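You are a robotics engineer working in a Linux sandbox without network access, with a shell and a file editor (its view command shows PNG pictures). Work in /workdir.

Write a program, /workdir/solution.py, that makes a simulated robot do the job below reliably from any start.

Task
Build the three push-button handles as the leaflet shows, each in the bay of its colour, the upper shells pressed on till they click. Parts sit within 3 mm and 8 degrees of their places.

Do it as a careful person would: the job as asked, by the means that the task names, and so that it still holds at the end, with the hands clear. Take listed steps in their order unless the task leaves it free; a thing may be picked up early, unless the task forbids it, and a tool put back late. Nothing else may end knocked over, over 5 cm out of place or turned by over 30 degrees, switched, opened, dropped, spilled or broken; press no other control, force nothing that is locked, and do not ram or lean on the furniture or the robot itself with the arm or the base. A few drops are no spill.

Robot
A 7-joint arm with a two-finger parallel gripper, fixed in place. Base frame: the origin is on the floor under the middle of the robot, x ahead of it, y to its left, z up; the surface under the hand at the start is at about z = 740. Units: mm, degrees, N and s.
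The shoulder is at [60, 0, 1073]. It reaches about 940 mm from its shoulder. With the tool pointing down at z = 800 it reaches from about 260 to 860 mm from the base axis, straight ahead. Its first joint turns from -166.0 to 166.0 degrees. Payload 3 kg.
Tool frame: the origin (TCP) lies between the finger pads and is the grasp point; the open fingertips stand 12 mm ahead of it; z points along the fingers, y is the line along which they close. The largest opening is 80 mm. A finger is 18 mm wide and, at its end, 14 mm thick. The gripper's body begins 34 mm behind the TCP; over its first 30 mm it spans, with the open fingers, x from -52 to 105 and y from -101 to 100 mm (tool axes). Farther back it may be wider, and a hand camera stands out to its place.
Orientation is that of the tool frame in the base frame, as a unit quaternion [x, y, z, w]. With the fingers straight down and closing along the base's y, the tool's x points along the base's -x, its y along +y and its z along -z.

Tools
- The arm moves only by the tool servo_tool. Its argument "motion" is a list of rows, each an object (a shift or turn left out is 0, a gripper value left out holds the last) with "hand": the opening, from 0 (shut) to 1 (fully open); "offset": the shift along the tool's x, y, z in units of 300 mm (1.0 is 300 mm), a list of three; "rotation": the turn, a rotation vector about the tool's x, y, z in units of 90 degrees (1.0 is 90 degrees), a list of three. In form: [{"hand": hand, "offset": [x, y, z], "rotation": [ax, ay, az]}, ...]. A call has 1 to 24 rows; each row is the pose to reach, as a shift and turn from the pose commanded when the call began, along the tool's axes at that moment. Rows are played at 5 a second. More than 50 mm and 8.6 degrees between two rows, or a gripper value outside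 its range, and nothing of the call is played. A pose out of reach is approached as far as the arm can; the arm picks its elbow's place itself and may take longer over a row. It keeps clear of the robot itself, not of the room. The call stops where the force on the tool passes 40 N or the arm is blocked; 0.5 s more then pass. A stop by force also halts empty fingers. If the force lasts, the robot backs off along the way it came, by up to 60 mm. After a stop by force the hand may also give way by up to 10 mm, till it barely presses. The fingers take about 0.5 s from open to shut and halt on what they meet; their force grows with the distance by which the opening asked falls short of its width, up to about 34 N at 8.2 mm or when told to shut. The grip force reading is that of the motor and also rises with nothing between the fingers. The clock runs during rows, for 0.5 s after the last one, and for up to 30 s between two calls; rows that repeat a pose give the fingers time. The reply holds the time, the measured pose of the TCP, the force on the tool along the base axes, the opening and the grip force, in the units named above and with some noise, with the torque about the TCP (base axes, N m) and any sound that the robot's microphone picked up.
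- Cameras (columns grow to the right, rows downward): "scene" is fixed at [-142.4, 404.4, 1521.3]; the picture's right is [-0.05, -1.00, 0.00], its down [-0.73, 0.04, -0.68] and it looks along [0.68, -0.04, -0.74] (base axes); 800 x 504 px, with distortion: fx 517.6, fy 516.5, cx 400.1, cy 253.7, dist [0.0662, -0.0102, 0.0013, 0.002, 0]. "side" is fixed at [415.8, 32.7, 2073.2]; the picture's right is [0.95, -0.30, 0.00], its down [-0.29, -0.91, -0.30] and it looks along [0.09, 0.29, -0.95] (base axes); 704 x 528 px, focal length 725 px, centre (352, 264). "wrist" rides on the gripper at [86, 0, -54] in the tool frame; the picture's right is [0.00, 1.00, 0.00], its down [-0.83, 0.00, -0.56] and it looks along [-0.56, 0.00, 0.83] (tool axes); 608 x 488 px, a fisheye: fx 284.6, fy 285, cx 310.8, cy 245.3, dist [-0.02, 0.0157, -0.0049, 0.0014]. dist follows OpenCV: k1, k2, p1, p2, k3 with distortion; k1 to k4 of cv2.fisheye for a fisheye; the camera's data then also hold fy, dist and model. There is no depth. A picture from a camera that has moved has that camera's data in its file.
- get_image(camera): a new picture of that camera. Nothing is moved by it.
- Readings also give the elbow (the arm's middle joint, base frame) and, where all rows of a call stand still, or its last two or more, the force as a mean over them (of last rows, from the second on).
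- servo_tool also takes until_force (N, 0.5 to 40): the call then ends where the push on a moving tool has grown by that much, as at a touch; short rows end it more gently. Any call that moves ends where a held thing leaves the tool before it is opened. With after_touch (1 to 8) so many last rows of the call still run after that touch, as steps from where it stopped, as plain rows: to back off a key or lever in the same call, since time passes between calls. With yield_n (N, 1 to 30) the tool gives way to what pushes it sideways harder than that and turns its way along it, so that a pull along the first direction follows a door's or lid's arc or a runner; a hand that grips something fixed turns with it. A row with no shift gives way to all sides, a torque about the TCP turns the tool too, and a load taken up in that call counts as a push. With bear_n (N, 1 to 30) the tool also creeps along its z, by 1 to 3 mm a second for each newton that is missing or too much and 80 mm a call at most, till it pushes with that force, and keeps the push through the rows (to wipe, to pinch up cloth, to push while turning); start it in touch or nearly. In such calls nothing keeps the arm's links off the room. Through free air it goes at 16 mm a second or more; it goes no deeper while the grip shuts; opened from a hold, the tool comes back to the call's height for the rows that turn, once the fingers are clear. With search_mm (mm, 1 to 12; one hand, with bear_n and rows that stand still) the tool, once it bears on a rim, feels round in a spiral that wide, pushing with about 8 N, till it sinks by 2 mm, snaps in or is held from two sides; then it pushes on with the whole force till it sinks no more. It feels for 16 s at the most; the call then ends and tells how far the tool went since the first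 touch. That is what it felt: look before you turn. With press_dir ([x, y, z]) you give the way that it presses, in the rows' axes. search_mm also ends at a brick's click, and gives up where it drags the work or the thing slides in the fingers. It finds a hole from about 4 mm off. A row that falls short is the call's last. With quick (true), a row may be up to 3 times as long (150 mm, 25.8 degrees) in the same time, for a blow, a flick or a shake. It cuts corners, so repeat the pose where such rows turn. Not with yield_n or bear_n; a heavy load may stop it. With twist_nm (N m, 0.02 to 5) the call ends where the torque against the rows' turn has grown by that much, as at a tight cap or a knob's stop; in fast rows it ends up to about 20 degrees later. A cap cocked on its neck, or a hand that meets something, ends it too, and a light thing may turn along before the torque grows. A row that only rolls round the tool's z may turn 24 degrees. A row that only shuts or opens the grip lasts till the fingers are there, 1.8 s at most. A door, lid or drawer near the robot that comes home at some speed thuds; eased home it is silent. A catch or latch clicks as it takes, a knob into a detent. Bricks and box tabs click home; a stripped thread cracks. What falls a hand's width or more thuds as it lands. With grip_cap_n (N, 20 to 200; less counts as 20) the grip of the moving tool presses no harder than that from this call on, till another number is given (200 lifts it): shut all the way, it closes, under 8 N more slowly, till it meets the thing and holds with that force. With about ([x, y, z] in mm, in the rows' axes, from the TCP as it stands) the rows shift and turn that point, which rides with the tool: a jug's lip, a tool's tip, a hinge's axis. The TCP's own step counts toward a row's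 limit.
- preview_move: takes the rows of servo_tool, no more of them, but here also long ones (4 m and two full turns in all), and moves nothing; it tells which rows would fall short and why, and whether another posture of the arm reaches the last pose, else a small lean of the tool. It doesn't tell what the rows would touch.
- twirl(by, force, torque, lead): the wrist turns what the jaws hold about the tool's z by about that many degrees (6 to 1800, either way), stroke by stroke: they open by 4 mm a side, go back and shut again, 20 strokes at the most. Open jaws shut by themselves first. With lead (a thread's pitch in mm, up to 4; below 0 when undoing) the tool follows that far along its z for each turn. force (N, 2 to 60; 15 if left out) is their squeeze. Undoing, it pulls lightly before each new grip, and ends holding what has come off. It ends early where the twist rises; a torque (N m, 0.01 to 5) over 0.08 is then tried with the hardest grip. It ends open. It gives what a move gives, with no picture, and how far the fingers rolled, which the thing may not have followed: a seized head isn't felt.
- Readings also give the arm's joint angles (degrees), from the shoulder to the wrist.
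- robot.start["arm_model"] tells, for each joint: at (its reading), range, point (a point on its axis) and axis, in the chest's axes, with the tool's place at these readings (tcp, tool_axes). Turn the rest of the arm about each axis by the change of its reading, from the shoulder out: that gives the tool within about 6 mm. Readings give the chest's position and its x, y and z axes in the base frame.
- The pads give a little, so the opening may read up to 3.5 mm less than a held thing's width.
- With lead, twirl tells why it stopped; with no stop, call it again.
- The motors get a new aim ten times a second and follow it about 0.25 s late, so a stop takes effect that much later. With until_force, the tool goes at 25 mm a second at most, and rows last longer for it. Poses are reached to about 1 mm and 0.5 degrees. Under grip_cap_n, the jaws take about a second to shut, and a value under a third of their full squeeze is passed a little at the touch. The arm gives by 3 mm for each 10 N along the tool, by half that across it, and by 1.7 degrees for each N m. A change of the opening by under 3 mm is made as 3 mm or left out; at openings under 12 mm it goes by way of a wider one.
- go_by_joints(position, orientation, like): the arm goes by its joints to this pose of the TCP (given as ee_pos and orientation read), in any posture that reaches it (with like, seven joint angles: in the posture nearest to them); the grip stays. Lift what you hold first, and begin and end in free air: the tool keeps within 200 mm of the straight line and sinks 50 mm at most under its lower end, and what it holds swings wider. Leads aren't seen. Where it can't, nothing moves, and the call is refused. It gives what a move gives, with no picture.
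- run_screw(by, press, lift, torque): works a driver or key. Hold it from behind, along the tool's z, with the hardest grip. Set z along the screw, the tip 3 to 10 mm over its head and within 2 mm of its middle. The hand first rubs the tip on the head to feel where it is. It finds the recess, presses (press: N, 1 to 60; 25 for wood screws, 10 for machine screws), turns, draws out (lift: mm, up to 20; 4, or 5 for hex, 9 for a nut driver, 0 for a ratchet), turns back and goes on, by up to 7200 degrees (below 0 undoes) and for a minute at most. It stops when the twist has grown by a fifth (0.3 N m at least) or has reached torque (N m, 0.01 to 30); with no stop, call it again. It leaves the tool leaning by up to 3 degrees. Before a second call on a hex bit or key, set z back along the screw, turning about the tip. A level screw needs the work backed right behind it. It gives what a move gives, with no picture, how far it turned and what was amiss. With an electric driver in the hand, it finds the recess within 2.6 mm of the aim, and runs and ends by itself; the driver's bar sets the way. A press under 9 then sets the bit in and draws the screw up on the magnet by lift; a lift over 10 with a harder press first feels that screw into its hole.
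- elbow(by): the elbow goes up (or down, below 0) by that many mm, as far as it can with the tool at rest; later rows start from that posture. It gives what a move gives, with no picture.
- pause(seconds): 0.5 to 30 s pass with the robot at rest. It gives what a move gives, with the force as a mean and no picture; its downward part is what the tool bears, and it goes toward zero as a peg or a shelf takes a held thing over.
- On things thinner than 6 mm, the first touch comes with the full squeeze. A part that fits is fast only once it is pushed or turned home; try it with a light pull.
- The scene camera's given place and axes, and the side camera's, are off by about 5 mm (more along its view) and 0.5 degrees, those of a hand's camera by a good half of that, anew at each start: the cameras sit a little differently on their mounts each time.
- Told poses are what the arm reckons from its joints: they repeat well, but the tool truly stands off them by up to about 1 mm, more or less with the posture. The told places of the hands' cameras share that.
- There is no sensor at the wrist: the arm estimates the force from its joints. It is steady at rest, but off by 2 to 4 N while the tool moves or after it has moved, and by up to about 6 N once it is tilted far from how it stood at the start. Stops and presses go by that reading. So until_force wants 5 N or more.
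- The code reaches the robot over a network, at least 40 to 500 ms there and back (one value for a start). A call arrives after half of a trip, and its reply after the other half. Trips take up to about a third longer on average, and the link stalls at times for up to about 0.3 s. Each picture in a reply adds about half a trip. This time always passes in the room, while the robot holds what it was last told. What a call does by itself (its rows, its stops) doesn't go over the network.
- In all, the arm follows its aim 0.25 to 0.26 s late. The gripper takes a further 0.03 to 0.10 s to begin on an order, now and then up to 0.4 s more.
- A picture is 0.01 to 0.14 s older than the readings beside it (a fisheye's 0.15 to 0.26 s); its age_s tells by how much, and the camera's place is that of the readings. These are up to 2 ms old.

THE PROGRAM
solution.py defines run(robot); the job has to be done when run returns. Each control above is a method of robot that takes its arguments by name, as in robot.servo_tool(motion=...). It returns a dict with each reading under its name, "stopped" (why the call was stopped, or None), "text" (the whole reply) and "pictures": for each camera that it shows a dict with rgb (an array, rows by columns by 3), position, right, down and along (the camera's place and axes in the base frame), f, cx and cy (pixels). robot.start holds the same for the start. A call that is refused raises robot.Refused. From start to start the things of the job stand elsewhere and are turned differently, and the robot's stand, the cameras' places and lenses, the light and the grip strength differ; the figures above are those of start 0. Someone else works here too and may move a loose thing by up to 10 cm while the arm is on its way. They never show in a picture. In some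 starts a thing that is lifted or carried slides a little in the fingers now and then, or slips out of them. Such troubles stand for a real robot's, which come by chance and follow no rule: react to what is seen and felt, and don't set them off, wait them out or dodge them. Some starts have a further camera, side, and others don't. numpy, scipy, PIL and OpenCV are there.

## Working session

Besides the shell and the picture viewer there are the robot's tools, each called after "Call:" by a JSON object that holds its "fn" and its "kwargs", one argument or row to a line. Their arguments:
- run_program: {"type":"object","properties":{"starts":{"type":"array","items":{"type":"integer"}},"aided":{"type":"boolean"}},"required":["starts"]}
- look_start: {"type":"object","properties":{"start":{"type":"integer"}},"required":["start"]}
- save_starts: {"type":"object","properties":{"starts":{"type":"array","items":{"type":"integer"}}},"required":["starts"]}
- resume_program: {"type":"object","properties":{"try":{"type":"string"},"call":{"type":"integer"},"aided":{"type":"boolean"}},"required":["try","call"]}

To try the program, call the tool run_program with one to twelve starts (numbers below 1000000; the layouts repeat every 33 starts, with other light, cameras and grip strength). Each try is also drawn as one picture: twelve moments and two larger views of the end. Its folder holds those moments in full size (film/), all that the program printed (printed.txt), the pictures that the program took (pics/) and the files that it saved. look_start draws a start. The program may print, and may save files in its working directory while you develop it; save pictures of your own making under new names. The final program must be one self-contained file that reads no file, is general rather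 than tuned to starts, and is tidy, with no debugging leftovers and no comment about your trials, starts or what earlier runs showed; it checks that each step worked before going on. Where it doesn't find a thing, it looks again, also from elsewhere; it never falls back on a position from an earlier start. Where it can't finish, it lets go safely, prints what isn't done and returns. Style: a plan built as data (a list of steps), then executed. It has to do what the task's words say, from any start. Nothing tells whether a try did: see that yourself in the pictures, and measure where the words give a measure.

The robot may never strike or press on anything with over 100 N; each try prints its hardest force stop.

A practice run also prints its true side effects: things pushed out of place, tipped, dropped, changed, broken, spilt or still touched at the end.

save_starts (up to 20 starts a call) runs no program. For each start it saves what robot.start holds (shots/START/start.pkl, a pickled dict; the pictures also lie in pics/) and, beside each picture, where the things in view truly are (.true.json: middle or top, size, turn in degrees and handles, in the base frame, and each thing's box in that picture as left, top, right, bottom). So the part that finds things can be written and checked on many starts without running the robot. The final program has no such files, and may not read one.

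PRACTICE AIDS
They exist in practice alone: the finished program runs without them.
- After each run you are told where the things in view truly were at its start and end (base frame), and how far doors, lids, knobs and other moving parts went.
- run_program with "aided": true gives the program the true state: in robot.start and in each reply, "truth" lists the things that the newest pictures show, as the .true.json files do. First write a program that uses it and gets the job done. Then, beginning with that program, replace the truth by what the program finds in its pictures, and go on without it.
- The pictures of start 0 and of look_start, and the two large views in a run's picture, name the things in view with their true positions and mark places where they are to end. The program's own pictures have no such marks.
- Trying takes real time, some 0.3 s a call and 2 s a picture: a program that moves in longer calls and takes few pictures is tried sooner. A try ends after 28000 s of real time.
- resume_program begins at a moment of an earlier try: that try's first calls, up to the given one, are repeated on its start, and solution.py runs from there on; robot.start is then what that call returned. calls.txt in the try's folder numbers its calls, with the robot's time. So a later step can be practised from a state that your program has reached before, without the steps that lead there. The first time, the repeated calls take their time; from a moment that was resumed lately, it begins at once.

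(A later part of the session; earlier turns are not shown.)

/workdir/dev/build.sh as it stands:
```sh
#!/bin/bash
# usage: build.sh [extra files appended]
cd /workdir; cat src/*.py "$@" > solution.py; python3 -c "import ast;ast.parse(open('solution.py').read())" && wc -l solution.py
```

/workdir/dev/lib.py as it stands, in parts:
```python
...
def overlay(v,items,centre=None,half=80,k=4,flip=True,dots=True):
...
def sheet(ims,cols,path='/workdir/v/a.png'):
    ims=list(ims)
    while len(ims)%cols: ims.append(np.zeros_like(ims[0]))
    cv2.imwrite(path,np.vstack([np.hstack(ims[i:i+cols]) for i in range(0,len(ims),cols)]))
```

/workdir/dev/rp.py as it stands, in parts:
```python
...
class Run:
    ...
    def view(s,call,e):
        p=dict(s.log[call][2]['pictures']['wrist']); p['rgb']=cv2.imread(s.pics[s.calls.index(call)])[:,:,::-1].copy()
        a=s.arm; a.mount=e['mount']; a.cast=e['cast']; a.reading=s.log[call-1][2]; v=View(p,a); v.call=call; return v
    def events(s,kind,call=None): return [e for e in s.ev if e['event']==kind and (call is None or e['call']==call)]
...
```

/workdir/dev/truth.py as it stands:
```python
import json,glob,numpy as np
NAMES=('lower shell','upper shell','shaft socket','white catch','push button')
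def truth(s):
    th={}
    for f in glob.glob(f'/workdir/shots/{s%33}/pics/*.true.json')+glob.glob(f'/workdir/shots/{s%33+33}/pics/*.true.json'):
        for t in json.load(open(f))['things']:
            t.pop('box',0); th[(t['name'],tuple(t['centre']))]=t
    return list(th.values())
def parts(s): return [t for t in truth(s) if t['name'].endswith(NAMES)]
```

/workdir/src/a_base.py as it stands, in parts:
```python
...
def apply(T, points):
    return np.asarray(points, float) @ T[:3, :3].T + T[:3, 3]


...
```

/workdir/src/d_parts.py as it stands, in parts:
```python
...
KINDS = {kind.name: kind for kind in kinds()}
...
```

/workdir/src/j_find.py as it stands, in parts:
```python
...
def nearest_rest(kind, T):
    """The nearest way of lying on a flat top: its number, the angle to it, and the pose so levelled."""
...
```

View /workdir/v/a.png

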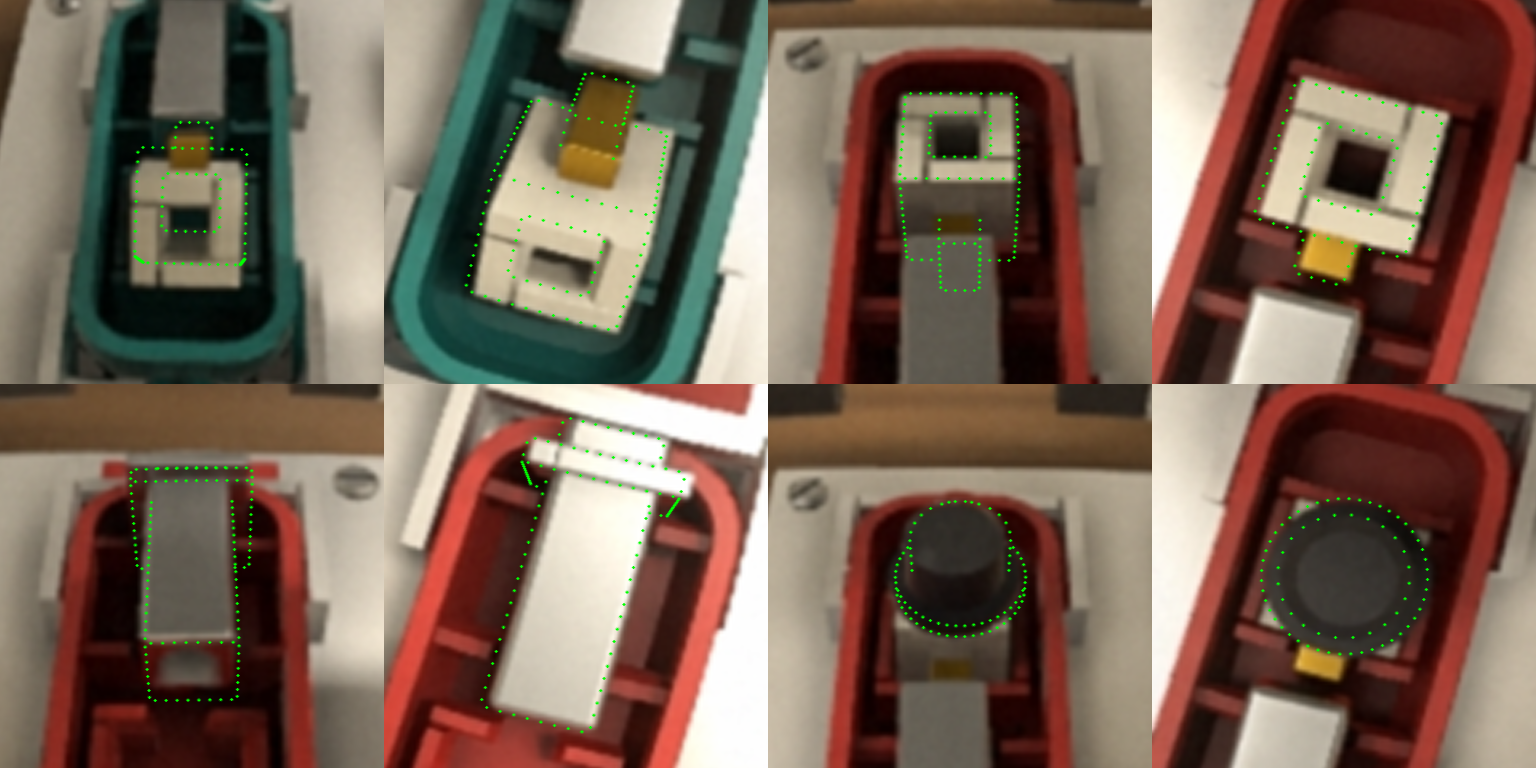

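```bash
cd /workdir; dev/build.sh dev/trace.py
```

```text
2158 solution.py
```

Call:
{"fn": "run_program", "kwargs": {
  "starts": [0,3,7,16],
  "aided": true
}}

```text
start 0: the program ran to its end; ended at 1329 s after 766 calls; force stops 0; side effects: none; picture: runs/013_start0/film.png
truly, at the start (base frame, mm): red lower shell middle [454.0, 350.0, 747.0], turned 175.0 degrees; metal shaft socket middle [473.0, 581.0, 754.0], turned -99.0 degrees; white catch middle [550.0, 578.0, 749.0], turned 93.0 degrees; black push button middle [569.0, 248.0, 750.0], turned -113.0 degrees; yellow lower shell middle [350.0, 384.0, 747.0], turned 137.0 degrees; metal shaft socket middle [630.0, 174.0, 748.0], turned 5.0 degrees; white catch middle [782.0, 217.0, 749.0], turned 107.0 degrees; black push button middle [697.0, 489.0, 750.0], turned 102.0 degrees; teal lower shell middle [264.0, 642.0, 756.0], turned 118.0 degrees; metal shaft socket middle [801.0, 366.0, 748.0], turned -150.0 degrees; white catch middle [634.0, 504.0, 749.0], turned 52.0 degrees; black push button middle [498.0, 478.0, 758.0], turned -4.0 degrees; red upper shell middle [385.0, 631.0, 758.0], turned -137.0 degrees; yellow upper shell middle [216.0, 477.0, 749.0], turned -131.0 degrees; teal upper shell middle [520.0, 652.0, 753.0], turned 133.0 degrees
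truly, at the end (base frame, mm): red lower shell middle [464.0, 517.0, 755.0], turned -45.0 degrees; metal shaft socket middle [492.0, 457.0, 763.0], turned -45.0 degrees; white catch middle [469.0, 521.0, 760.0], turned -45.0 degrees; black push button middle [558.0, 436.0, 772.0], turned -120.0 degrees; yellow lower shell middle [508.0, 473.0, 755.0], turned -45.0 degrees; metal shaft socket middle [447.0, 500.0, 763.0], turned -44.0 degrees; white catch middle [556.0, 434.0, 760.0], turned -45.0 degrees; black push button middle [515.0, 480.0, 772.0], turned 120.0 degrees; teal lower shell middle [552.0, 429.0, 755.0], turned -45.0 degrees; metal shaft socket middle [534.0, 412.0, 763.0], turned -46.0 degrees; white catch middle [512.0, 477.0, 760.0], turned -45.0 degrees; black push button middle [471.0, 523.0, 772.0], turned -172.0 degrees; red upper shell middle [462.0, 514.0, 769.0], turned -45.0 degrees; yellow upper shell middle [506.0, 471.0, 769.0], turned -45.0 degrees; teal upper shell middle [549.0, 427.0, 769.0], turned -45.0 degrees; shell board middle [361.0, 629.0, 744.0], turned -45.0 degrees
fit the lower in the red bay: the part is not where it was expected
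fit the socket in the teal bay: no free way for the hand
fit the catch in the red bay: the part slipped out of the fingers
put on and press the teal upper shell: the part slipped out of the fingers
the red handle is done
the yellow handle is done
the teal handle is done

start 3: the program crashed; ended at 1082 s after 598 calls; force stops 0; side effects: none; picture: runs/013_start3/film.png
truly, at the start (base frame, mm): red lower shell middle [474.0, 282.0, 747.0], turned -20.0 degrees; metal shaft socket middle [837.0, 344.0, 748.0], turned 142.0 degrees; white catch middle [800.0, 183.0, 758.0], turned 143.0 degrees; black push button middle [789.0, 250.0, 759.0], turned 99.0 degrees; yellow lower shell middle [451.0, 650.0, 753.0], turned -40.0 degrees; metal shaft socket middle [748.0, 195.0, 757.0], turned -77.0 degrees; white catch middle [755.0, 66.0, 748.0], turned 53.0 degrees; black push button middle [660.0, 238.0, 750.0], turned -69.0 degrees; teal lower shell middle [599.0, 583.0, 747.0], turned 59.0 degrees; metal shaft socket middle [912.0, 236.0, 748.0], turned -142.0 degrees; white catch middle [564.0, 305.0, 749.0], turned 102.0 degrees; black push button middle [568.0, 238.0, 750.0], turned 112.0 degrees; red upper shell middle [339.0, 422.0, 755.0], turned -46.0 degrees; yellow upper shell middle [471.0, 553.0, 758.0], turned -36.0 degrees; teal upper shell middle [700.0, 421.0, 749.0], turned -141.0 degrees; silver top cap middle [262.0, 636.0, 763.0], turned -45.0 degrees
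truly, at the end (base frame, mm): red lower shell middle [535.0, 446.0, 755.0], turned -45.0 degrees; metal shaft socket middle [561.0, 385.0, 763.0], turned -44.0 degrees; white catch middle [539.0, 451.0, 760.0], turned -45.0 degrees; black push button middle [541.0, 452.0, 772.0], turned 154.0 degrees; yellow lower shell middle [579.0, 402.0, 755.0], turned -45.0 degrees; metal shaft socket middle [518.0, 429.0, 763.0], turned -45.0 degrees; white catch middle [755.0, 66.0, 748.0], turned 53.0 degrees; black push button middle [660.0, 238.0, 750.0], turned -69.0 degrees; teal lower shell middle [623.0, 359.0, 755.0], turned -45.0 degrees; metal shaft socket middle [912.0, 236.0, 748.0], turned -142.0 degrees; white catch middle [582.0, 406.0, 760.0], turned -45.0 degrees; black push button middle [584.0, 408.0, 772.0], turned 7.0 degrees; red upper shell middle [339.0, 422.0, 755.0], turned -46.0 degrees; yellow upper shell middle [471.0, 553.0, 758.0], turned -36.0 degrees; teal upper shell middle [700.0, 421.0, 749.0], turned -141.0 degrees; button board middle [760.0, 211.0, 749.0], turned -43.0 degrees
fit the lower in the yellow bay: no free way for the hand
fit the lower in the teal bay: the part is not where it was expected
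fit the socket in the teal bay: there is no way to take the part
fit the socket in the teal bay: there is no way to take the part
fit the socket in the teal bay: there is no way to take the part
fit the socket in the teal bay: there is no way to take the part
fit the socket in the teal bay: there is no way to take the part
fit the socket in the teal bay: there is no way to take the part
gave up: fit the socket in the teal bay
fit the catch in the teal bay: there is no way to take the part
fit the catch in the teal bay: there is no way to take the part
fit the catch in the teal bay: there is no way to take the part
fit the catch in the teal bay: there is no way to take the part
fit the catch in the teal bay: there is no way to take the part
fit the catch in the teal bay: there is no way to take the part
gave up: fit the catch in the teal bay
fit the button in the teal bay: there is no way to take the part
Traceback (most recent call last):
  File "solution.py", line 2145, in go
    try: return action(*a)
                ~~~~~~^^^^
  File "solution.py", line 1970, in fit
    self.fit(earlier, bay)
    ~~~~~~~~^^^^^^^^^^^^^^
  File "solution.py", line 1970, in fit
    self.fit(earlier, bay)
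    ~~~~~~~~^^^^^^^^^^^^^^
  File "solution.py", line 1984, in fit
    self.make_room(part)
    ~~~~~~~~~~~~~~^^^^^^
  File "solution.py", line 1922, in make_room
    raise Stuck("there is no way to take the part")
<run_path>.Stuck: there is no way to take the part

During handling of the above exception, another exception occurred:

Traceback (most recent call last):
  File "solution.py", line 2154, in run
    try: _run(_Spy(robot))
         ~~~~^^^^^^^^^^^^^
  File "solution.py", line 2058, in run
    action(builder, *arguments)
    ~~~~~~^^^^^^^^^^^^^^^^^^^^^
  File "solution.py", line 2148, in go
    if len(_N)>16: raise RuntimeError('too many')
                   ^^^^^^^^^^^^^^^^^^^^^^^^^^^^^^
RuntimeError: too many

start 7: the program crashed; ended at 2054 s after 968 calls; force stops 0; side effects: none; picture: runs/013_start7/film.png
truly, at the start (base frame, mm): red lower shell middle [326.0, 684.0, 756.0], turned 131.0 degrees; metal shaft socket middle [720.0, 242.0, 748.0], turned 117.0 degrees; white catch middle [493.0, 468.0, 757.0], turned -156.0 degrees; black push button middle [298.0, 532.0, 750.0], turned 179.0 degrees; yellow lower shell middle [260.0, 726.0, 756.0], turned 152.0 degrees; metal shaft socket middle [493.0, 541.0, 756.0], turned -30.0 degrees; white catch middle [804.0, 474.0, 749.0], turned -136.0 degrees; black push button middle [511.0, 386.0, 749.0], turned 132.0 degrees; teal lower shell middle [397.0, 442.0, 747.0], turned 80.0 degrees; metal shaft socket middle [742.0, 313.0, 748.0], turned 31.0 degrees; white catch middle [583.0, 454.0, 751.0], turned 24.0 degrees; black push button middle [450.0, 396.0, 750.0], turned -43.0 degrees; red upper shell middle [624.0, 600.0, 749.0], turned -61.0 degrees; yellow upper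 shell middle [544.0, 681.0, 749.0], turned -96.0 degrees; teal upper shell middle [190.0, 471.0, 749.0], turned -152.0 degrees
truly, at the end (base frame, mm): red lower shell middle [465.0, 587.0, 755.0], turned -45.0 degrees; metal shaft socket middle [535.0, 482.0, 763.0], turned -46.0 degrees; white catch middle [469.0, 592.0, 760.0], turned -45.0 degrees; black push button middle [298.0, 532.0, 750.0], turned 179.0 degrees; yellow lower shell middle [342.0, 421.0, 747.0], turned -30.0 degrees; metal shaft socket middle [495.0, 542.0, 756.0], turned -13.0 degrees; white catch middle [804.0, 474.0, 749.0], turned -136.0 degrees; black push button middle [511.0, 386.0, 749.0], turned 132.0 degrees; teal lower shell middle [552.0, 499.0, 755.0], turned -45.0 degrees; metal shaft socket middle [447.0, 570.0, 763.0], turned -45.0 degrees; white catch middle [503.0, 302.0, 749.0], turned 30.0 degrees; black push button middle [450.0, 396.0, 750.0], turned -43.0 degrees; red upper shell middle [624.0, 600.0, 749.0], turned -61.0 degrees; yellow upper shell middle [529.0, 707.0, 749.0], turned -95.0 degrees; teal upper shell middle [190.0, 471.0, 749.0], turned -152.0 degrees; shell board middle [359.0, 721.0, 744.0], turned -41.0 degrees
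fit the lower in the yellow bay: the part would not go in
fit the lower in the yellow bay: the part would not go in
fit the lower in the yellow bay: the part would not go in
fit the lower in the yellow bay: the part would not go in
fit the lower in the yellow bay: the part would not go in
fit the lower in the yellow bay: the part would not go in
gave up: fit the lower in the yellow bay
fit the lower in the teal bay: the part slipped out of the fingers
fit the socket in the yellow bay: the part would not go in
fit the socket in the yellow bay: the part would not go in
fit the socket in the yellow bay: the part would not go in
fit the socket in the yellow bay: the part would not go in
fit the socket in the yellow bay: the part would not go in
fit the socket in the yellow bay: the part slipped out of the fingers
gave up: fit the socket in the yellow bay
fit the catch in the yellow bay: the part would not go in
fit the catch in the yellow bay: the part would not go in
Traceback (most recent call last):
  File "solution.py", line 2145, in go
    try: return action(*a)
                ~~~~~~^^^^
  File "solution.py", line 1970, in fit
    self.fit(earlier, bay)
    ~~~~~~~~^^^^^^^^^^^^^^
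  File "solution.py", line 1970, in fit
    self.fit(earlier, bay)
    ~~~~~~~~^^^^^^^^^^^^^^
  File "solution.py", line 1988, in fit
    self.insert(bay)
    ~~~~~~~~~~~^^^^^
  File "solution.py", line 1899, in insert
    raise Stuck("the part would not go in")
<run_path>.Stuck: the part would not go in

During handling of the above exception, another exception occurred:

Traceback (most recent call last):
  File "solution.py", line 2154, in run
    try: _run(_Spy(robot))
         ~~~~^^^^^^^^^^^^^
  File "solution.py", line 2058, in run
    action(builder, *arguments)
    ~~~~~~^^^^^^^^^^^^^^^^^^^^^
  File "solution.py", line 2148, in go
    if len(_N)>16: raise RuntimeError('too many')
                   ^^^^^^^^^^^^^^^^^^^^^^^^^^^^^^
RuntimeError: too many

start 16: the program ran to its end; ended at 1212 s after 852 calls; force stops 0; side effects: none; picture: runs/013_start16/film.png
truly, at the start (base frame, mm): red lower shell middle [474.0, -38.0, 747.0], turned -96.0 degrees; metal shaft socket middle [596.0, -383.0, 752.0], turned 11.0 degrees; white catch middle [419.0, -371.0, 749.0], turned 161.0 degrees; black push button middle [508.0, 92.0, 750.0], turned -164.0 degrees; yellow lower shell middle [562.0, 238.0, 751.0], turned -90.0 degrees; metal shaft socket middle [479.0, -296.0, 748.0], turned 98.0 degrees; white catch middle [682.0, -450.0, 749.0], turned -54.0 degrees; black push button middle [544.0, -187.0, 749.0], turned 135.0 degrees; teal lower shell middle [776.0, 82.0, 753.0], turned 147.0 degrees; metal shaft socket middle [736.0, -113.0, 748.0], turned -150.0 degrees; white catch middle [525.0, -164.0, 749.0], turned -151.0 degrees; black push button middle [557.0, -117.0, 750.0], turned 128.0 degrees; red upper shell middle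 [827.0, 209.0, 749.0], turned -13.0 degrees; yellow upper shell middle [758.0, -30.0, 749.0], turned -18.0 degrees; teal upper shell middle [683.0, 134.0, 758.0], turned -20.0 degrees; button board middle [647.0, -289.0, 749.0], turned -88.0 degrees
truly, at the end (base frame, mm): red lower shell middle [644.0, -13.0, 755.0], turned -90.0 degrees; metal shaft socket middle [619.0, -138.0, 763.0], turned -91.0 degrees; white catch middle [649.0, -76.0, 760.0], turned -90.0 degrees; black push button middle [652.0, -76.0, 772.0], turned -166.0 degrees; yellow lower shell middle [644.0, -75.0, 755.0], turned -90.0 degrees; metal shaft socket middle [620.0, -75.0, 763.0], turned -90.0 degrees; white catch middle [649.0, -137.0, 760.0], turned -90.0 degrees; black push button middle [652.0, -137.0, 772.0], turned -169.0 degrees; teal lower shell middle [644.0, -137.0, 755.0], turned -90.0 degrees; metal shaft socket middle [619.0, -14.0, 763.0], turned -90.0 degrees; white catch middle [649.0, -13.0, 760.0], turned -89.0 degrees; black push button middle [652.0, -13.0, 772.0], turned 128.0 degrees; red upper shell middle [640.0, -13.0, 769.0], turned -90.0 degrees; yellow upper shell middle [640.0, -75.0, 769.0], turned -90.0 degrees; teal upper shell middle [640.0, -137.0, 769.0], turned -90.0 degrees; button board middle [647.0, -289.0, 749.0], turned -88.0 degrees
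fit the button in the teal bay: the fingers did not close on the part as planned
fit the button in the teal bay: the fingers did not close on the part as planned
fit the button in the teal bay: the fingers did not close on the part as planned
fit the button in the teal bay: the fingers did not close on the part as planned
fit the button in the teal bay: the fingers did not close on the part as planned
fit the button in the teal bay: the fingers did not close on the part as planned
gave up: fit the button in the teal bay
check the teal bay: the fingers did not close on the part as planned
check the teal bay: the fingers did not close on the part as planned
check the teal bay: the fingers did not close on the part as planned
check the teal bay: the fingers did not close on the part as planned
check the teal bay: the fingers did not close on the part as planned
check the teal bay: the fingers did not close on the part as planned
gave up: check the teal bay
the red handle is done
the yellow handle is done
the teal handle is done
```

```bash
cd /workdir; grep -n -B14 -A3 "STUCK no free" runs/013_start0/trace.txt | cut -c1-200; echo; grep -h "sink\|measure\|see_hold\|heard" runs/013_start0/trace.txt | cut -c1-150 | sed 's/ (0...s)//'
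```

```text
89-[260] identify CLEAR None socket mid [ 96.9 466.7 746.3] r 678 e 0.66/0.61 p 0.80 b 0  yaw -0.4 tilt 5.9 views [256, 260] (0.2s)
90-[260] choose_grasp socket direct True firm True w 12 open 22 lean 6 roll -0 yaw -0 tip [1. 0. 1.] (1.0s)
91-[265] take gap 10.9 (0.1s)
92-[270] see_hold socket True moved [-0.26  0.    0.84] rot [-0.02  1.17  0.03] agree 0.65 gap 10.9 (0.0s)
93-[270] register [-0.32 -0.33 -0.3 ] yaw 0.01 (0.1s)
94-[273]     servo_tool stop: stopped in row 7: touch [] z 29.3 F [-0.5, 0.4, 0.5] gap 10.9
95-[273] sink socket True off [0.81 0.33 0.18] calls 2 (0.0s)
96-[274] let_go socket at [-20.72   0.02  14.74] yaw -0.0 tilt 0.2 F [-0.4, 1.0, 0.3] (0.0s)
97-[280] measure socket yellow off [0.66 0.11 0.21] yaw -0.2 tilt 1.6 agree [0.63] (0.0s)
98-[280] ===== fit the socket in the teal bay t=492
99-[280] choose_grasp socket direct False firm True w 36 open 46 lean 12 roll -6 yaw 29 tip [ 0.   -2.43 -3.48] (0.3s)
100-[287] identify CLEAR None socket mid [800.1 365.2 745.4] r 693 e 0.72/0.59 p 0.67 b 0  yaw -59.8 tilt 5.9 views [283, 287] (0.3s)
101-[287] choose_grasp socket direct False firm True w 36 open 46 lean 12 roll -6 yaw 29 tip [ 0.   -1.45 -3.3 ] (0.3s)
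102-[292] take gap 35.0 (0.1s)
103:[292] STUCK no free way for the hand
104-[296]     servo_tool stop: stopped in row 7: touch [] z 12.2 F [-0.1, -0.2, -1.0] gap 35.0
105-[297] let_go socket at [-184.69 -284.8     1.58] yaw -75.0 tilt 90.1 F [-0.1, -0.6, -0.4] (0.0s)
106-[298] ===== fit the socket in the teal bay t=530

[147] see_hold lower True moved [-0.03  0.03 -0.5 ] rot [-0.2  -0.15  0.06] agree 0.60 gap 33.0 (0.1s)
[150] sink lower True off [0.12 0.46 0.19] calls 2 (0.0s)
[157] measure lower red off [ 0.15  0.57 -0.51] yaw -0.1 tilt 0.6 agree [0.65] (0.1s)
[174] see_hold lower True moved [-0.33  0.01 -0.08] rot [-0.2  -0.31 -0.26] agree 0.70 gap 33.0 (0.1s)
[177] sink lower True off [ 0.26 -0.03 -0.29] calls 2 (0.0s)
[184] measure lower yellow off [-0.04  0.03 -0.66] yaw -0.1 tilt 0.2 agree [0.73] (0.1s)
[218] see_hold lower True moved [-0.33  0.03 -0.16] rot [-0.3  -0.12  0.34] agree 0.61 gap 33.0 (0.1s)
[221] sink lower True off [ 0.05  0.13 -0.19] calls 2 (0.0s)
[228] measure lower teal off [ 0.33  0.23 -0.27] yaw -0.0 tilt 0.1 agree [0.69] (0.1s)
[243] see_hold socket True moved [-0.64  0.06 -0.04] rot [ 0.1   0.4  -0.09] agree 0.69 gap 10.9 (0.0s)
[246] sink socket True off [ 0.49  0.34 -0.45] calls 2 (0.0s)
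[253] measure socket red off [1.09 0.48 0.43] yaw 1.3 tilt 1.1 agree [0.69] (0.0s)
[270] see_hold socket True moved [-0.26  0.    0.84] rot [-0.02  1.17  0.03] agree 0.65 gap 10.9 (0.0s)
[273] sink socket True off [0.81 0.33 0.18] calls 2 (0.0s)
[280] measure socket yellow off [0.66 0.11 0.21] yaw -0.2 tilt 1.6 agree [0.63] (0.0s)
[313] see_hold socket True moved [-0.18  0.1   0.54] rot [-0.1   0.07  0.01] agree 0.52 gap 10.9 (0.0s)
[316] sink socket True off [ 0.74 -0.01 -0.21] calls 2 (0.0s)
[323] measure socket teal off [-0.16 -0.1   1.34] yaw -0.4 tilt 179.3 agree [0.65] (0.0s)
[365] see_hold catch True moved [ 0.14 -0.06 -0.29] rot [-0.07  0.49  0.02] agree 0.73 gap 15.1 (0.0s)
[370] sink catch True off [0.41 0.11 0.7 ] calls 4 (0.0s)
[377] measure catch red off [ 0.03 -0.29  0.07] yaw 0.3 tilt 0.8 agree [0.63] (0.0s)
[377] measure socket red off [-0.5   0.21 -1.37] yaw 0.9 tilt 0.7 agree [0.63] (0.0s)
[419] see_hold catch True moved [ 0.17 -0.13 -0.57] rot [-0.18  0.81  0.05] agree 0.72 gap 15.1 (0.0s)
[424] sink catch True off [0.43 0.01 0.08] calls 4 (0.0s)
[431] measure catch yellow off [0.39 0.36 0.2 ] yaw -0.6 tilt 0.5 agree [0.72] (0.0s)
[431] measure socket yellow off [1.   0.31 1.15] yaw -0.2 tilt 1.7 agree [0.65] (0.0s)
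[473] see_hold catch True moved [ 0.12 -0.14 -0.45] rot [-0.26  0.85  0.12] agree 0.71 gap 15.1 (0.0s)
[478] sink catch True off [0.21 0.37 0.05] calls 4 (0.0s)
[485] measure catch teal off [0.47 0.55 0.12] yaw -0.3 tilt 0.4 agree [0.69] (0.0s)
[485] measure socket teal off [ 0.09 -0.07  1.01] yaw -0.8 tilt 1.0 agree [0.63] (0.0s)
[500] see_hold button True moved [-0.12 -0.04  0.24] rot [ 0.08  0.58 -0.01] agree 0.69 gap 12.6 (0.0s)
[503] sink button True off [ 0.29 -0.22  0.03] calls 2 (0.0s)
[510] measure button red off [-0.39 -0.47  0.05] yaw 0.5 tilt 0.9 agree [0.58] (0.0s)
[510] measure socket red off [-1.14  0.18  2.89] yaw 1.1 tilt 3.0 agree [0.69] (0.0s)
[516] measure socket red off [-0.31  0.29  0.82] yaw -0.5 tilt 2.0 agree [0.6] (0.0s)
[531] see_hold button True moved [-0.23 -0.06  0.06] rot [ 0.06  0.36 -0.01] agree 0.65 gap 12.6 (0.0s)
[534] sink button True off [ 0.92 -0.26  0.06] calls 2 (0.0s)
[541] measure button yellow off [ 0.83  0.38 -0.02] yaw 1.3 tilt 0.5 agree [0.61] (0.0s)
[541] measure socket yellow off [0.68 0.26 1.27] yaw 0.2 tilt 1.9 agree [0.61] (0.0s)
[556] see_hold button True moved [-0.4  -0.01 -0.17] rot [0.03 0.92 0.  ] agree 0.71 gap 12.9 (0.0s)
[559] sink button True off [ 0.4  -0.24 -0.19] calls 2 (0.0s)
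[566] measure button teal off [ 0.28  0.71 -0.03] yaw 0.2 tilt 0.7 agree [0.6] (0.0s)
[566] measure socket teal off [-1.25 -0.11  2.62] yaw -0.3 tilt 3.2 agree [0.72] (0.1s)
[574] measure socket teal off [-0.4  -0.25  0.47] yaw -0.3 tilt 0.3 agree [0.57] (0.0s)
[580] measure button red off [-0.22 -0.33 -0.3 ] yaw -0.3 tilt 0.4 agree [0.63] (0.0s)
[580] measure socket red off [0.2  0.15 1.21] yaw 0.7 tilt 0.9 agree [0.67] (0.1s)
[586] measure button yellow off [ 0.99  0.45 -0.49] yaw -1.9 tilt 0.3 agree [0.66] (0.0s)
[586] measure socket yellow off [0.98 0.12 1.18] yaw -0.1 tilt 0.1 agree [0.66] (0.1s)
[592] measure button teal off [ 0.38  0.9  -0.47] yaw -1.1 tilt 0.8 agree [0.57] (0.0s)
[592] measure socket teal off [-0.1  -0.16  1.05] yaw -0.7 tilt 0.7 agree [0.72] (0.1s)
[607] see_hold upper True moved [ 0.25  0.04 -0.1 ] rot [-0.31 -0.03 -0.18] agree 0.54 gap 32.8 (0.0s)
[612] sink upper True off [ 0.19 -0.2   1.52] calls 4 (0.0s)
[619] measure upper red off [0.38 0.53 2.04] yaw -0.1 tilt 1.3 agree [0.41] (0.1s)
[619] measure button red off [ 0.2  -1.06 -0.19] yaw -0.2 tilt 3.8 agree [0.49] (0.0s)
[624]     servo_tool stop: stopped in row 17: touch ['heard: snap'] z 42.1 F [-1.8, -2.4, 4.3] gap 0.0
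[642] see_hold upper True moved [-0.17  0.03  0.01] rot [ 0.25 -0.35 -0.01] agree 0.66 gap 32.8 (0.0s)
[647] sink upper True off [0.24 0.08 1.63] calls 4 (0.0s)
[654] measure upper yellow off [0.62 0.1  1.62] yaw 0.3 tilt 0.9 agree [0.64] (0.1s)
[654] measure button yellow off [ 1.25  0.17 -0.34] yaw 0.0 tilt 0.9 agree [0.55] (0.0s)
[659]     servo_tool stop: stopped in row 18: touch ['heard: snap'] z 42.2 F [-2.1, -3.6, 4.5] gap 0.0
[722] see_hold upper True moved [ 0.09  0.03 -0.35] rot [-0.1   0.31  0.06] agree 0.56 gap 32.8 (0.0s)
[727] sink upper True off [-0.22  0.54  1.71] calls 4 (0.0s)
[734] measure upper teal off [0.58 0.55 2.6 ] yaw -0.6 tilt 1.0 agree [0.41] (0.1s)
[740] measure upper teal off [0.44 0.26 0.14] yaw -0.3 tilt 2.3 agree [0.59] (0.1s)
[740] measure button teal off [ 0.59  0.76 -0.15] yaw 0.1 tilt 0.8 agree [0.47] (0.0s)
[745]     servo_tool stop: stopped in row 17: touch ['heard: snap'] z 42.0 F [-3.2, -1.7, 4.5] gap 0.0
[752] measure upper red off [ 0.   -0.1   0.19] yaw -0.1 tilt 1.0 agree [0.54] (0.1s)
[758] measure upper teal off [ 0.18 -0.11 -0.01] yaw 0.0 tilt 2.5 agree [0.52] (0.1s)
[764] measure upper yellow off [ 0.32 -0.07  0.06] yaw -0.1 tilt 1.4 agree [0.59] (0.1s)
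```

```bash
cd /workdir; sed -n 1,60p runs/013_start7/trace.txt | cut -c1-190| sed 's/ ([0-9.]*s)//'; echo; grep -n -A14 "fit the button in the teal" runs/013_start16/trace.txt | head -24 | cut -c1-190| sed 's/ ([0-9.]*s)//'; tail -42 runs/013_start16/trace.txt | grep -v "measure\|====="| cut -c1-190| sed 's/ ([0-9.]*s)//' | head -14
```

```text
[0] ===== find the jig t=0
[21] find_jig [505.87 540.25 748.5 ] yaw 44.8 tilt 0.0
[21] ===== find the parts t=30
[66] identify CLEAR red upper mid [624.5 599.4 749.4] r 2111 e 0.81/0.74 p 0.94 b 0  yaw 28.6 tilt 0.0 views [60, 63, 57, 45]
[66] identify CLEAR red lower mid [326.9 683.7 756.7] r 3429 e 0.66/0.57 p 0.87 b 0  yaw -139.7 tilt 0.0 views [54, 48, 51, 45]
[66] identify CLEAR yellow upper mid [544.6 680.6 749.5] r 2216 e 0.88/0.82 p 0.93 b 0  yaw -5.7 tilt 0.0 views [60, 57, 63, 45]
[66] identify CLEAR yellow lower mid [261.1 725.6 756.5] r 2496 e 0.68/0.55 p 0.95 b 0  yaw -118.4 tilt 0.0 views [51, 48, 24]
[66] identify CLEAR teal lower mid [397.5 441.8 747.5] r 3404 e 0.72/0.57 p 0.88 b 0  yaw 170.1 tilt 0.0 views [45, 30, 33, 27]
[66] identify CLEAR teal upper mid [190.6 471.1 748.8] r 2174 e 0.82/0.69 p 0.92 b 0  yaw -62.4 tilt 0.0 views [27, 24, 30]
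[66] identify CLEAR None catch mid [804.4 472.8 750. ] r 522 e 0.59/0.53 p 0.70 b 163  yaw -45.9 tilt 0.0 views [66, 63, 60, 39]
[66] identify CLEAR None socket mid [719.9 241.1 747.5] r 554 e 0.58/0.48 p 0.53 b 0  yaw -153.2 tilt 5.9 views [39, 36, 42, 33]
[66] identify CLEAR None button mid [511.1 384.9 749.6] r 276 e 0.55/0.52 p 0.40 b 0  yaw -103.7 tilt 107.0 views [42, 45, 33, 39]
[66] identify CLEAR None button mid [450.1 395.4 750.5] r 236 e 0.63/0.56 p 0.30 b 0  yaw -152.4 tilt 0.0 views [45, 42, 30, 33]
[66] identify CLEAR None catch mid [582.9 452.8 751.4] r 600 e 0.59/0.56 p 0.74 b 489  yaw -127.2 tilt 90.0 views [60, 42, 45, 39]
[66] identify CLEAR None socket mid [742.5 312.2 747.4] r 549 e 0.58/0.47 p 0.47 b 0  yaw 121.6 tilt 5.9 views [66, 39, 42, 36]
[66] identify CLEAR None button mid [298.9 531.1 750.2] r 316 e 0.62/0.52 p 0.56 b 0  yaw 89.6 tilt 0.0 views [48, 27, 30, 24]
[66] identify fair None socket mid [494.1 540.1 755.9] r 85 e 0.45/0.51 p -0.02 b 0  yaw 57.9 tilt 5.9 views [45, 48, 42, 30]
[66] identify POOR None socket mid [562.9 751.5 747.6] r 86 e 0.36/0.22 p 0.58 b 0  yaw -36.0 tilt 48.1 views [57, 60, 54, 63]
[66] identify fair None socket mid [527.  795.  743.8] r 123 e 0.40/0.40 p 0.63 b 0  yaw -44.4 tilt 15.0 views [57, 60, 54, 48]
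[66] identify POOR None socket mid [510.7 800.  747.4] r 114 e 0.32/0.37 p 0.61 b 0  yaw -32.8 tilt 52.0 views [57, 60, 54, 48]
[66] identify POOR None socket mid [807.  533.9 756. ] r 99 e 0.32/0.26 p 0.67 b 0  yaw 34.9 tilt 41.8 views [66, 63, 60]
[66] identify POOR None catch mid [624.4 691.4 755.6] r 78 e 0.66/0.37 p 0.66 b 0  yaw -135.3 tilt 44.2 views [60, 57, 63, 45]
[66] identify CLEAR None catch mid [493.9 467.2 757.9] r 205 e 0.65/0.49 p 0.12 b 69  yaw -66.3 tilt 0.0 views [45, 42, 48, 30]
[66] identify POOR None button mid [422.6 819.1 747. ] r -92 e 0.21/0.18 p -0.40 b 0  yaw 46.1 tilt 47.0 views [57, 54, 60]
[66] identify POOR None socket mid [496.  777.5 753.7] r -166 e 0.22/0.27 p -0.27 b 0  yaw 47.6 tilt 51.2 views [57, 60, 54, 48]
[66] identify POOR None socket mid [486.1 784.9 754.6] r -144 e 0.24/0.30 p -0.23 b 0  yaw 49.4 tilt 52.9 views [57, 60, 54, 48]
[66] identify POOR None socket mid [433.2 917.3 757.1] r -87 e 0.25/0.19 p -0.30 b 0  yaw 40.1 tilt 44.9 views [57, 54, 60]
[72] identify POOR None socket mid [518.8 797.2 748.7] r 209 e 0.32/0.20 p 0.71 b 0  yaw -43.6 tilt 5.9 views [69, 72]
[78] identify fair None socket mid [513.2 802.6 748.2] r 236 e 0.45/0.46 p 0.83 b 0  yaw -43.7 tilt 6.3 views [75, 78]
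[78] search known 15 missing []
[78] ===== feel the height of the jig t=131
[83]     servo_tool stop: stopped in row 6: touch [] z 25.6 F [-0.3, 1.3, 3.6] gap 0.0
[84]     servo_tool stop: stopped in row 4: touch [] z 25.6 F [1.1, 1.7, 2.2] gap 0.0
[89]     servo_tool stop: stopped in row 6: touch [] z 25.8 F [0.9, 2.5, 2.7] gap 0.0
[90]     servo_tool stop: stopped in row 4: touch [] z 25.8 F [0.7, 2.2, 1.8] gap 0.0
[95]     servo_tool stop: stopped in row 6: touch [] z 24.2 F [-0.7, 0.2, 0.3] gap 0.0
[96]     servo_tool stop: stopped in row 4: touch [] z 24.0 F [0.1, -0.3, 0.0] gap 0.0
[101]     servo_tool stop: stopped in row 6: touch [] z 24.0 F [1.1, 2.2, 1.5] gap 0.0
[102]     servo_tool stop: stopped in row 4: touch [] z 24.0 F [-0.6, 2.1, 2.5] gap 0.0
[108]     servo_tool stop: stopped in row 8: touch [] z 11.6 F [-1.0, 1.8, 2.9] gap 0.0
[109] feel_height -1.06
[109] ===== clear the jig t=187
[109] choose_grasp catch direct False firm True w 16 open 26 lean 40 roll 0 yaw -66 tip [-1.56  0.    2.98]
[116] identify CLEAR None catch mid [583.1 452.7 750.9] r 704 e 0.79/0.77 p 1.18 b 356  yaw -64.9 tilt 90.0 views [112, 116]
[116] choose_grasp catch direct False firm True w 16 open 26 lean 40 roll -0 yaw -66 tip [-3.86  0.    4.9 ]
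[121] take gap 15.5
[126]     servo_tool stop: stopped in row 7: touch [] z 11.5 F [-0.8, 2.2, 3.0] gap 15.5
[127] let_go catch at [-170.34 -165.59   -5.9 ] yaw 75.2 tilt 19.9 F [-1.9, 1.4, 1.6]
[128] ===== fit the lower in the red bay t=215
[128] choose_grasp lower direct True firm True w 34 open 44 lean 0 roll 0 yaw -140 tip [-0.    0.    4.25]
[135] identify CLEAR red lower mid [327.  683.8 755.6] r 3483 e 0.75/0.67 p 0.96 b 0  yaw -139.6 tilt 0.0 views [131, 135]
[135] choose_grasp lower direct True firm True w 34 open 44 lean 0 roll 0 yaw -140 tip [-0.    0.    4.25]
[140] take gap 33.3
[145] see_hold lower True moved [-0.04  0.17 -0.12] rot [ 0.09 -0.07  0.02] agree 0.62 gap 33.3
[145] register [ 0.51 -0.37 -0.04] yaw -0.09
[148]     servo_tool stop: stopped in row 5: touch [] z 16.1 F [0.7, 1.4, 1.9] gap 33.3
[148] sink lower True off [-0.86 -0.08  0.22] calls 2
[149] let_go lower at [ 1.13 62.14  0.14] yaw -0.2 tilt 0.2 F [1.1, 0.3, 2.4]
[155] measure lower red off [ 0.03  0.01 -0.58] yaw -0.1 tilt 0.2 agree [0.67]
[155] ===== fit the lower in the yellow bay t=253

165:[453] ===== fit the button in the teal bay t=681
166-[453] choose_grasp button direct False firm True w 14 open 24 lean 17 roll -0 yaw -79 tip [ 2.   0.  20.5]
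167-[460] identify CLEAR None button mid [ 543.8 -186.3  746.7] r 185 e 0.54/0.56 p 0.25 b 0  yaw -79.2 tilt 107.0 views [456, 460]
168-[460] choose_grasp button direct False firm True w 19 open 29 lean 27 roll -0 yaw -79 tip [1.97 0.   8.9 ]
169-[465] take gap 17.7
170-[469] let_go button at [-139.94  -82.62   -6.61] yaw 90.1 tilt 50.0 F [-0.1, 0.6, 0.1]
171-[470] choose_grasp button direct True firm True w 14 open 24 lean 47 roll -11 yaw -111 tip [-6.   0.  11.5]
172-[481] identify CLEAR None button mid [ 499.6 -154.1  746.3] r 332 e 0.60/0.56 p 0.76 b 0  yaw 88.9 tilt 47.0 views [475, 481]
173-[481] choose_grasp button direct True firm True w 14 open 24 lean 47 roll -0 yaw -95 tip [-3.   0.  11.5]
174-[487] STUCK the fingers did not close on the part as planned
175:[488] ===== fit the button in the teal bay t=730
176-[488] choose_grasp button direct True firm True w 14 open 24 lean 47 roll -0 yaw -95 tip [-3.   0.  11.5]
177-[497] identify CLEAR None button mid [ 499.6 -153.8  745.9] r 333 e 0.57/0.56 p 0.76 b 0  yaw 79.2 tilt 47.0 views [493, 497]
178-[497] choose_grasp button direct True firm True w 14 open 24 lean 47 roll -0 yaw -96 tip [-3.   0.  11.5]
179-[503] STUCK the fingers did not close on the part as planned
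180:[504] ===== fit the button in the teal bay t=751
181-[504] choose_grasp button direct True firm True w 14 open 24 lean 47 roll -0 yaw -96 tip [-3.   0.  11.5]
182-[513] identify CLEAR None button mid [ 499.7 -153.8  745.6] r 329 e 0.59/0.55 p 0.75 b 0  yaw 83.9 tilt 47.0 views [509, 513]
183-[513] choose_grasp button direct True firm True w 14 open 24 lean 47 roll 0 yaw -95 tip [-3.   0.  11.5]
184-[519] STUCK the fingers did not close on the part as planned
185:[520] ===== fit the button in the teal bay t=772
186-[520] choose_grasp button direct True firm True w 14 open 24 lean 47 roll 0 yaw -95 tip [-3.   0.  11.5]
187-[529] identify CLEAR None button mid [ 499.7 -153.8  745.4] r 323 e 0.59/0.55 p 0.73 b 0  yaw 86.5 tilt 47.0 views [525, 529]
188-[529] choose_grasp button direct True firm True w 14 open 24 lean 47 roll -0 yaw -95 tip [-3.   0.  11.5]
[727] take gap 33.1
[732] see_hold upper True moved [-1.17  0.12  0.7 ] rot [-0.02 -0.64 -0.27] agree 0.67 gap 33.1
[732] register [-0.28 -0.04  0.07] yaw 0.01
[737] sink upper True off [ 0.52 -0.29  0.29] calls 4
[738] let_go upper at [-0.61 -0.52 13.05] yaw -0.1 tilt 0.1 F [0.5, 0.4, -0.8]
[749]     servo_tool stop: stopped in row 16: touch ['heard: snap'] z 42.4 F [-0.5, -0.5, 1.6] gap 0.0
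[750] choose_grasp button direct True firm True w 14 open 24 lean 47 roll -0 yaw -90 tip [-6.   0.  11.5]
[759] identify CLEAR None button mid [ 504.9 -153.8  745.9] r 280 e 0.56/0.54 p 0.65 b 0  yaw 89.9 tilt 47.0 views [753, 759]
[759] choose_grasp button direct True firm True w 14 open 24 lean 17 roll -0 yaw -89 tip [ 6.2   0.   15.77]
[765] identify CLEAR None button mid [ 504.9 -153.7  747.2] r 441 e 0.60/0.60 p 0.63 b 0  yaw 88.8 tilt 47.0 views [753, 759, 765]
[765] choose_grasp button direct True firm True w 14 open 24 lean 47 roll -11 yaw -112 tip [-6.   0.  11.5]
[771] identify CLEAR None button mid [ 505.2 -153.8  747.3] r 405 e 0.61/0.56 p 0.61 b 0  yaw 88.4 tilt 47.0 views [759, 765, 771]
[771] choose_grasp button direct True firm True w 14 open 24 lean 47 roll -11 yaw -111 tip [-6.   0.  11.5]
[776] take gap 12.8
```

```bash
cd /workdir/dev; export OMP_NUM_THREADS=1 OPENBLAS_NUM_THREADS=1; cat > t23.py <<'E'
from rp import *
import collections
rows=collections.defaultdict(list)
for n in sys.argv[1:]:
    r=Run(n)
    for e in r.events('identify'):
        if not len(e['seeds']): continue
        k=KINDS[e['found'][0]]; T=e['found'][1]; num,ang,_=nearest_rest(k,T)
        if ang>0.3: continue
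        z=apply(T,k.shape.corners)[:,2].min()-(e['jig'][2,3]-8)
        lv=min((0,8.5),key=lambda l:abs(z-l)); rows[k.name,num].append(z-lv)
    print(n,r.ev[-1]['jig'][2,3])
for k,v in sorted(rows.items()): print(k,len(v),'%.2f +- %.2f'%(np.mean(v),np.std(v)),np.round(v[:14],1))
r=Run('013_start16')
for c in range(482,488): print(r.log[c][0],r.log[c][2].get('finger_gap'))
print(r.log[481][2].keys()); print(r.log[481][2]['truth'][:2])
r=Run('013_start7'); ims=[]
for e in r.events('identify',78)+[q for q in r.events('identify',66) if np.linalg.norm(q['point'][:2]-(494,540))<15][:1]:
    for c in e['views'][:2]:
        ims.append(overlay(r.view(c,e),[(KINDS[e['found'][0]].shape,e['found'][1])],half=80,k=2.4))
r=Run('013_start16')
for e in r.events('identify',481)+r.events('identify',513):
    for c in e['views'][:2]:
        ims.append(overlay(r.view(c,e),[(KINDS[e['found'][0]].shape,e['found'][1])],half=50,k=3.84))
sheet(ims,4)
E
python3 t23.py 013_start0 013_start3 013_start7 013_start16
```

```text
013_start0 747.1810547104733
013_start3 748.34580877842
013_start7 747.4393106183676
013_start16 747.8519546302903
('button', 0) 8 -0.16 +- 0.42 [-1.   0.4 -0.   0.  -0.2 -0.5  0.1 -0.1]
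('button', 1) 15 -2.32 +- 0.68 [-1.9 -2.3 -2.6 -2.8 -2.2 -2.8 -2.7 -2.  -3.  -3.3 -3.  -2.2 -2.3 -1. ]
('button', 2) 1 -2.36 +- 0.00 [-2.4]
('catch', 0) 14 1.03 +- 0.38 [0.9 0.8 0.7 1.4 0.6 0.6 1.3 1.1 0.7 1.  1.2 1.  2.1 1. ]
('catch', 1) 1 -0.08 +- 0.00 [-0.1]
('catch', 3) 1 0.75 +- 0.00 [0.8]
('lower', 0) 32 -0.76 +- 0.50 [-0.3 -0.3 -0.3 -0.4 -1.3 -1.7 -1.8 -1.6 -1.6 -1.3  0.2 -0.1 -0.7 -0.2]
('lower', 3) 1 -0.14 +- 0.00 [-0.1]
('socket', 0) 24 -1.44 +- 0.34 [-1.9 -0.7 -1.6 -1.  -0.8 -1.2 -1.2 -1.7 -1.1 -1.7 -1.5 -1.8 -1.3 -1.5]
('upper', 0) 7 0.11 +- 0.21 [ 0.2  0.3  0.3  0.1 -0.3  0.   0.2]
servo_tool 23.5
servo_tool 23.5
servo_tool 23.5
servo_tool 17.4
servo_tool 23.5
servo_tool 23.5
dict_keys(['stopped', 'text', 'taken', 'truth', 'pictures'])
[{'name': 'red lower shell', 'centre': [643.0, -13.0, 755.0], 'size': [34.0, 85.0, 15.0], 'yaw': -90.0, 'tilt': 0, 'foot_top_z': [748.0, 763.0]}, {'name': 'metal shaft socket', 'centre': [620.0, -137.0, 763.0], 'size': [18.0, 36.0, 18.0], 'yaw': -91.0, 'tilt': 0, 'foot_top_z': [754.0, 772.0]}]
```

View /workdir/v/a.png

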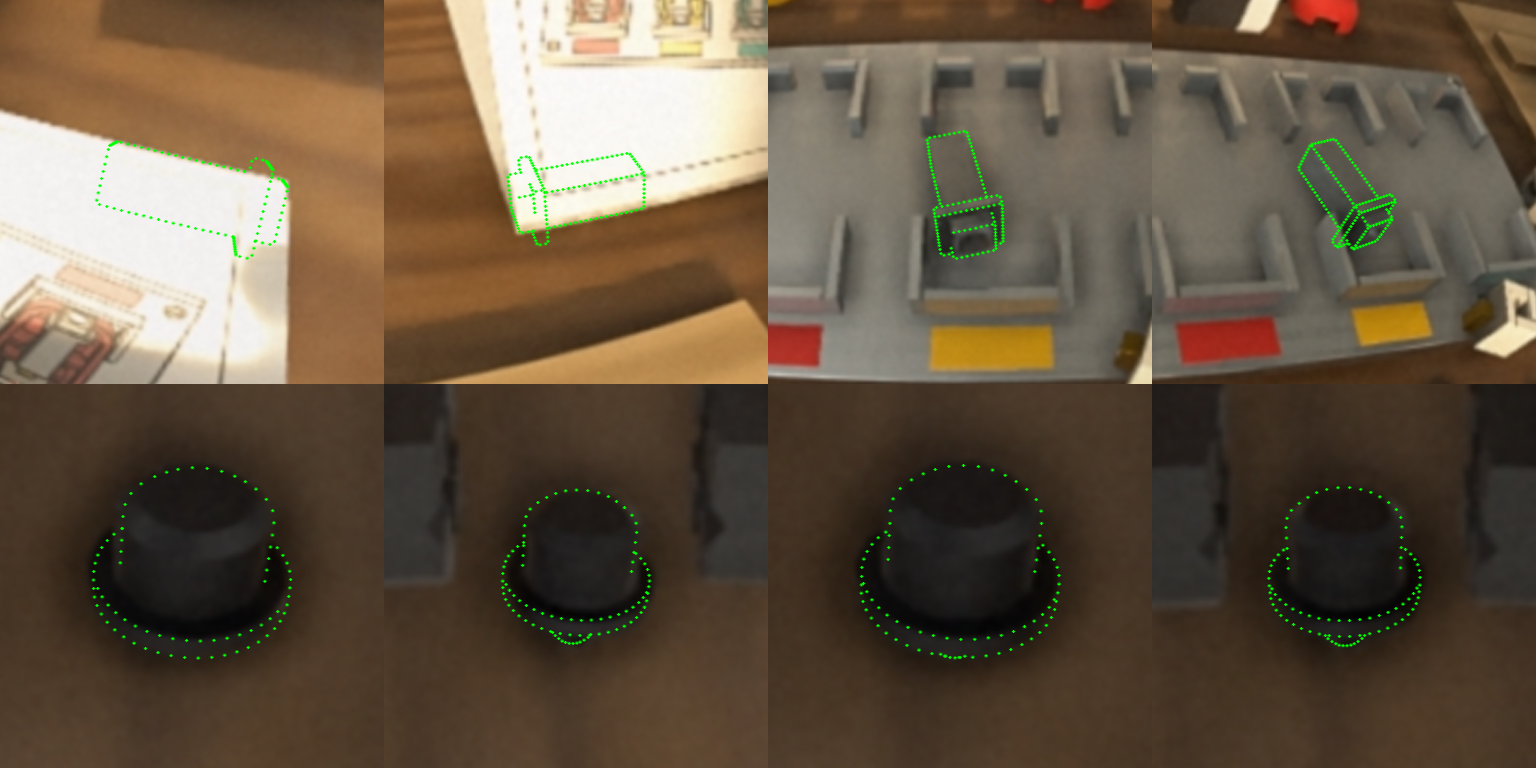

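```bash
cd /workdir/dev; export OMP_NUM_THREADS=1 OPENBLAS_NUM_THREADS=1; cat > t24.py <<'E'
from lib import *
from truth import *
import collections
print(collections.Counter(t['name'] for s in range(33) for t in truth(s)).most_common(60))
print([t for t in truth(7) if not t['name'].endswith(NAMES)])
E
python3 t24.py | cut -c1-2500; cat t13.py | head -40
```

```text
[('metal shaft socket', 99), ('white catch', 99), ('black push button', 99), ('yellow upper shell', 34), ('red lower shell', 33), ('yellow lower shell', 33), ('teal lower shell', 33), ('red upper shell', 33), ('teal upper shell', 33), ('button board', 14), ('silver top cap', 10), ('shell board', 7)]
[]
from lib import *
t0=time.time()
for k,p in PINCHES.items(): print(k,len(p.poses))
J,st,log=pickle.load(open('/workdir/runs/008_start3/log.pkl','rb'))
class R: start=st
arm=Arm(R)
ground=Relief(J).plus([apply(J,p) for p in FURNITURE]+JIG.placed(J))
base=J@shift(0,62,0)
for name,kind in KINDS.items():
    seated=[q for n in list(KINDS)[:list(KINDS).index(name)] for y in (0,-62) for q in KINDS[n].shape.placed(base@shift(0,y,0)@KINDS[n].seat)]
    rel=ground.plus(seated)
    for rest in kind.rests:
        part=Part(kind,None,J@shift(-180,20,-8)@turn(Z,40)@rest); t0=time.time()
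        g=choose_grasp(arm,rel,part,base@kind.seat)
        if g is None: print(name,'none'); continue
        i=np.abs(PINCHES[name].poses-g.hold).sum((1,2)).argmin()
        s=f'{name} tilt {np.degrees(np.arccos(rest[2,2])):.0f} {time.time()-t0:.1f}s direct {g.direct} firm {g.firm} w {g.width} open {g.opening:.0f} worth {PINCHES[name].worth[i]:.2f} lean {lean(g.tool):.0f} tip {apply(g.hold,(0,0,TIP))}'
        if g.direct: s+=' seatlean %.0f'%lean(seatings(arm,rel,kind,base@kind.seat,g.hold[None],np.array([g.width]))[0][0]@g.hold)
        else:
            T,m=layings(kind,g.hold[None]); s+=' lay lean %.0f tilt %.0f'%(lean(T[0]),np.degrees(np.arccos((T[0]@inv(g.hold))[2,2])))
        print(s)
```

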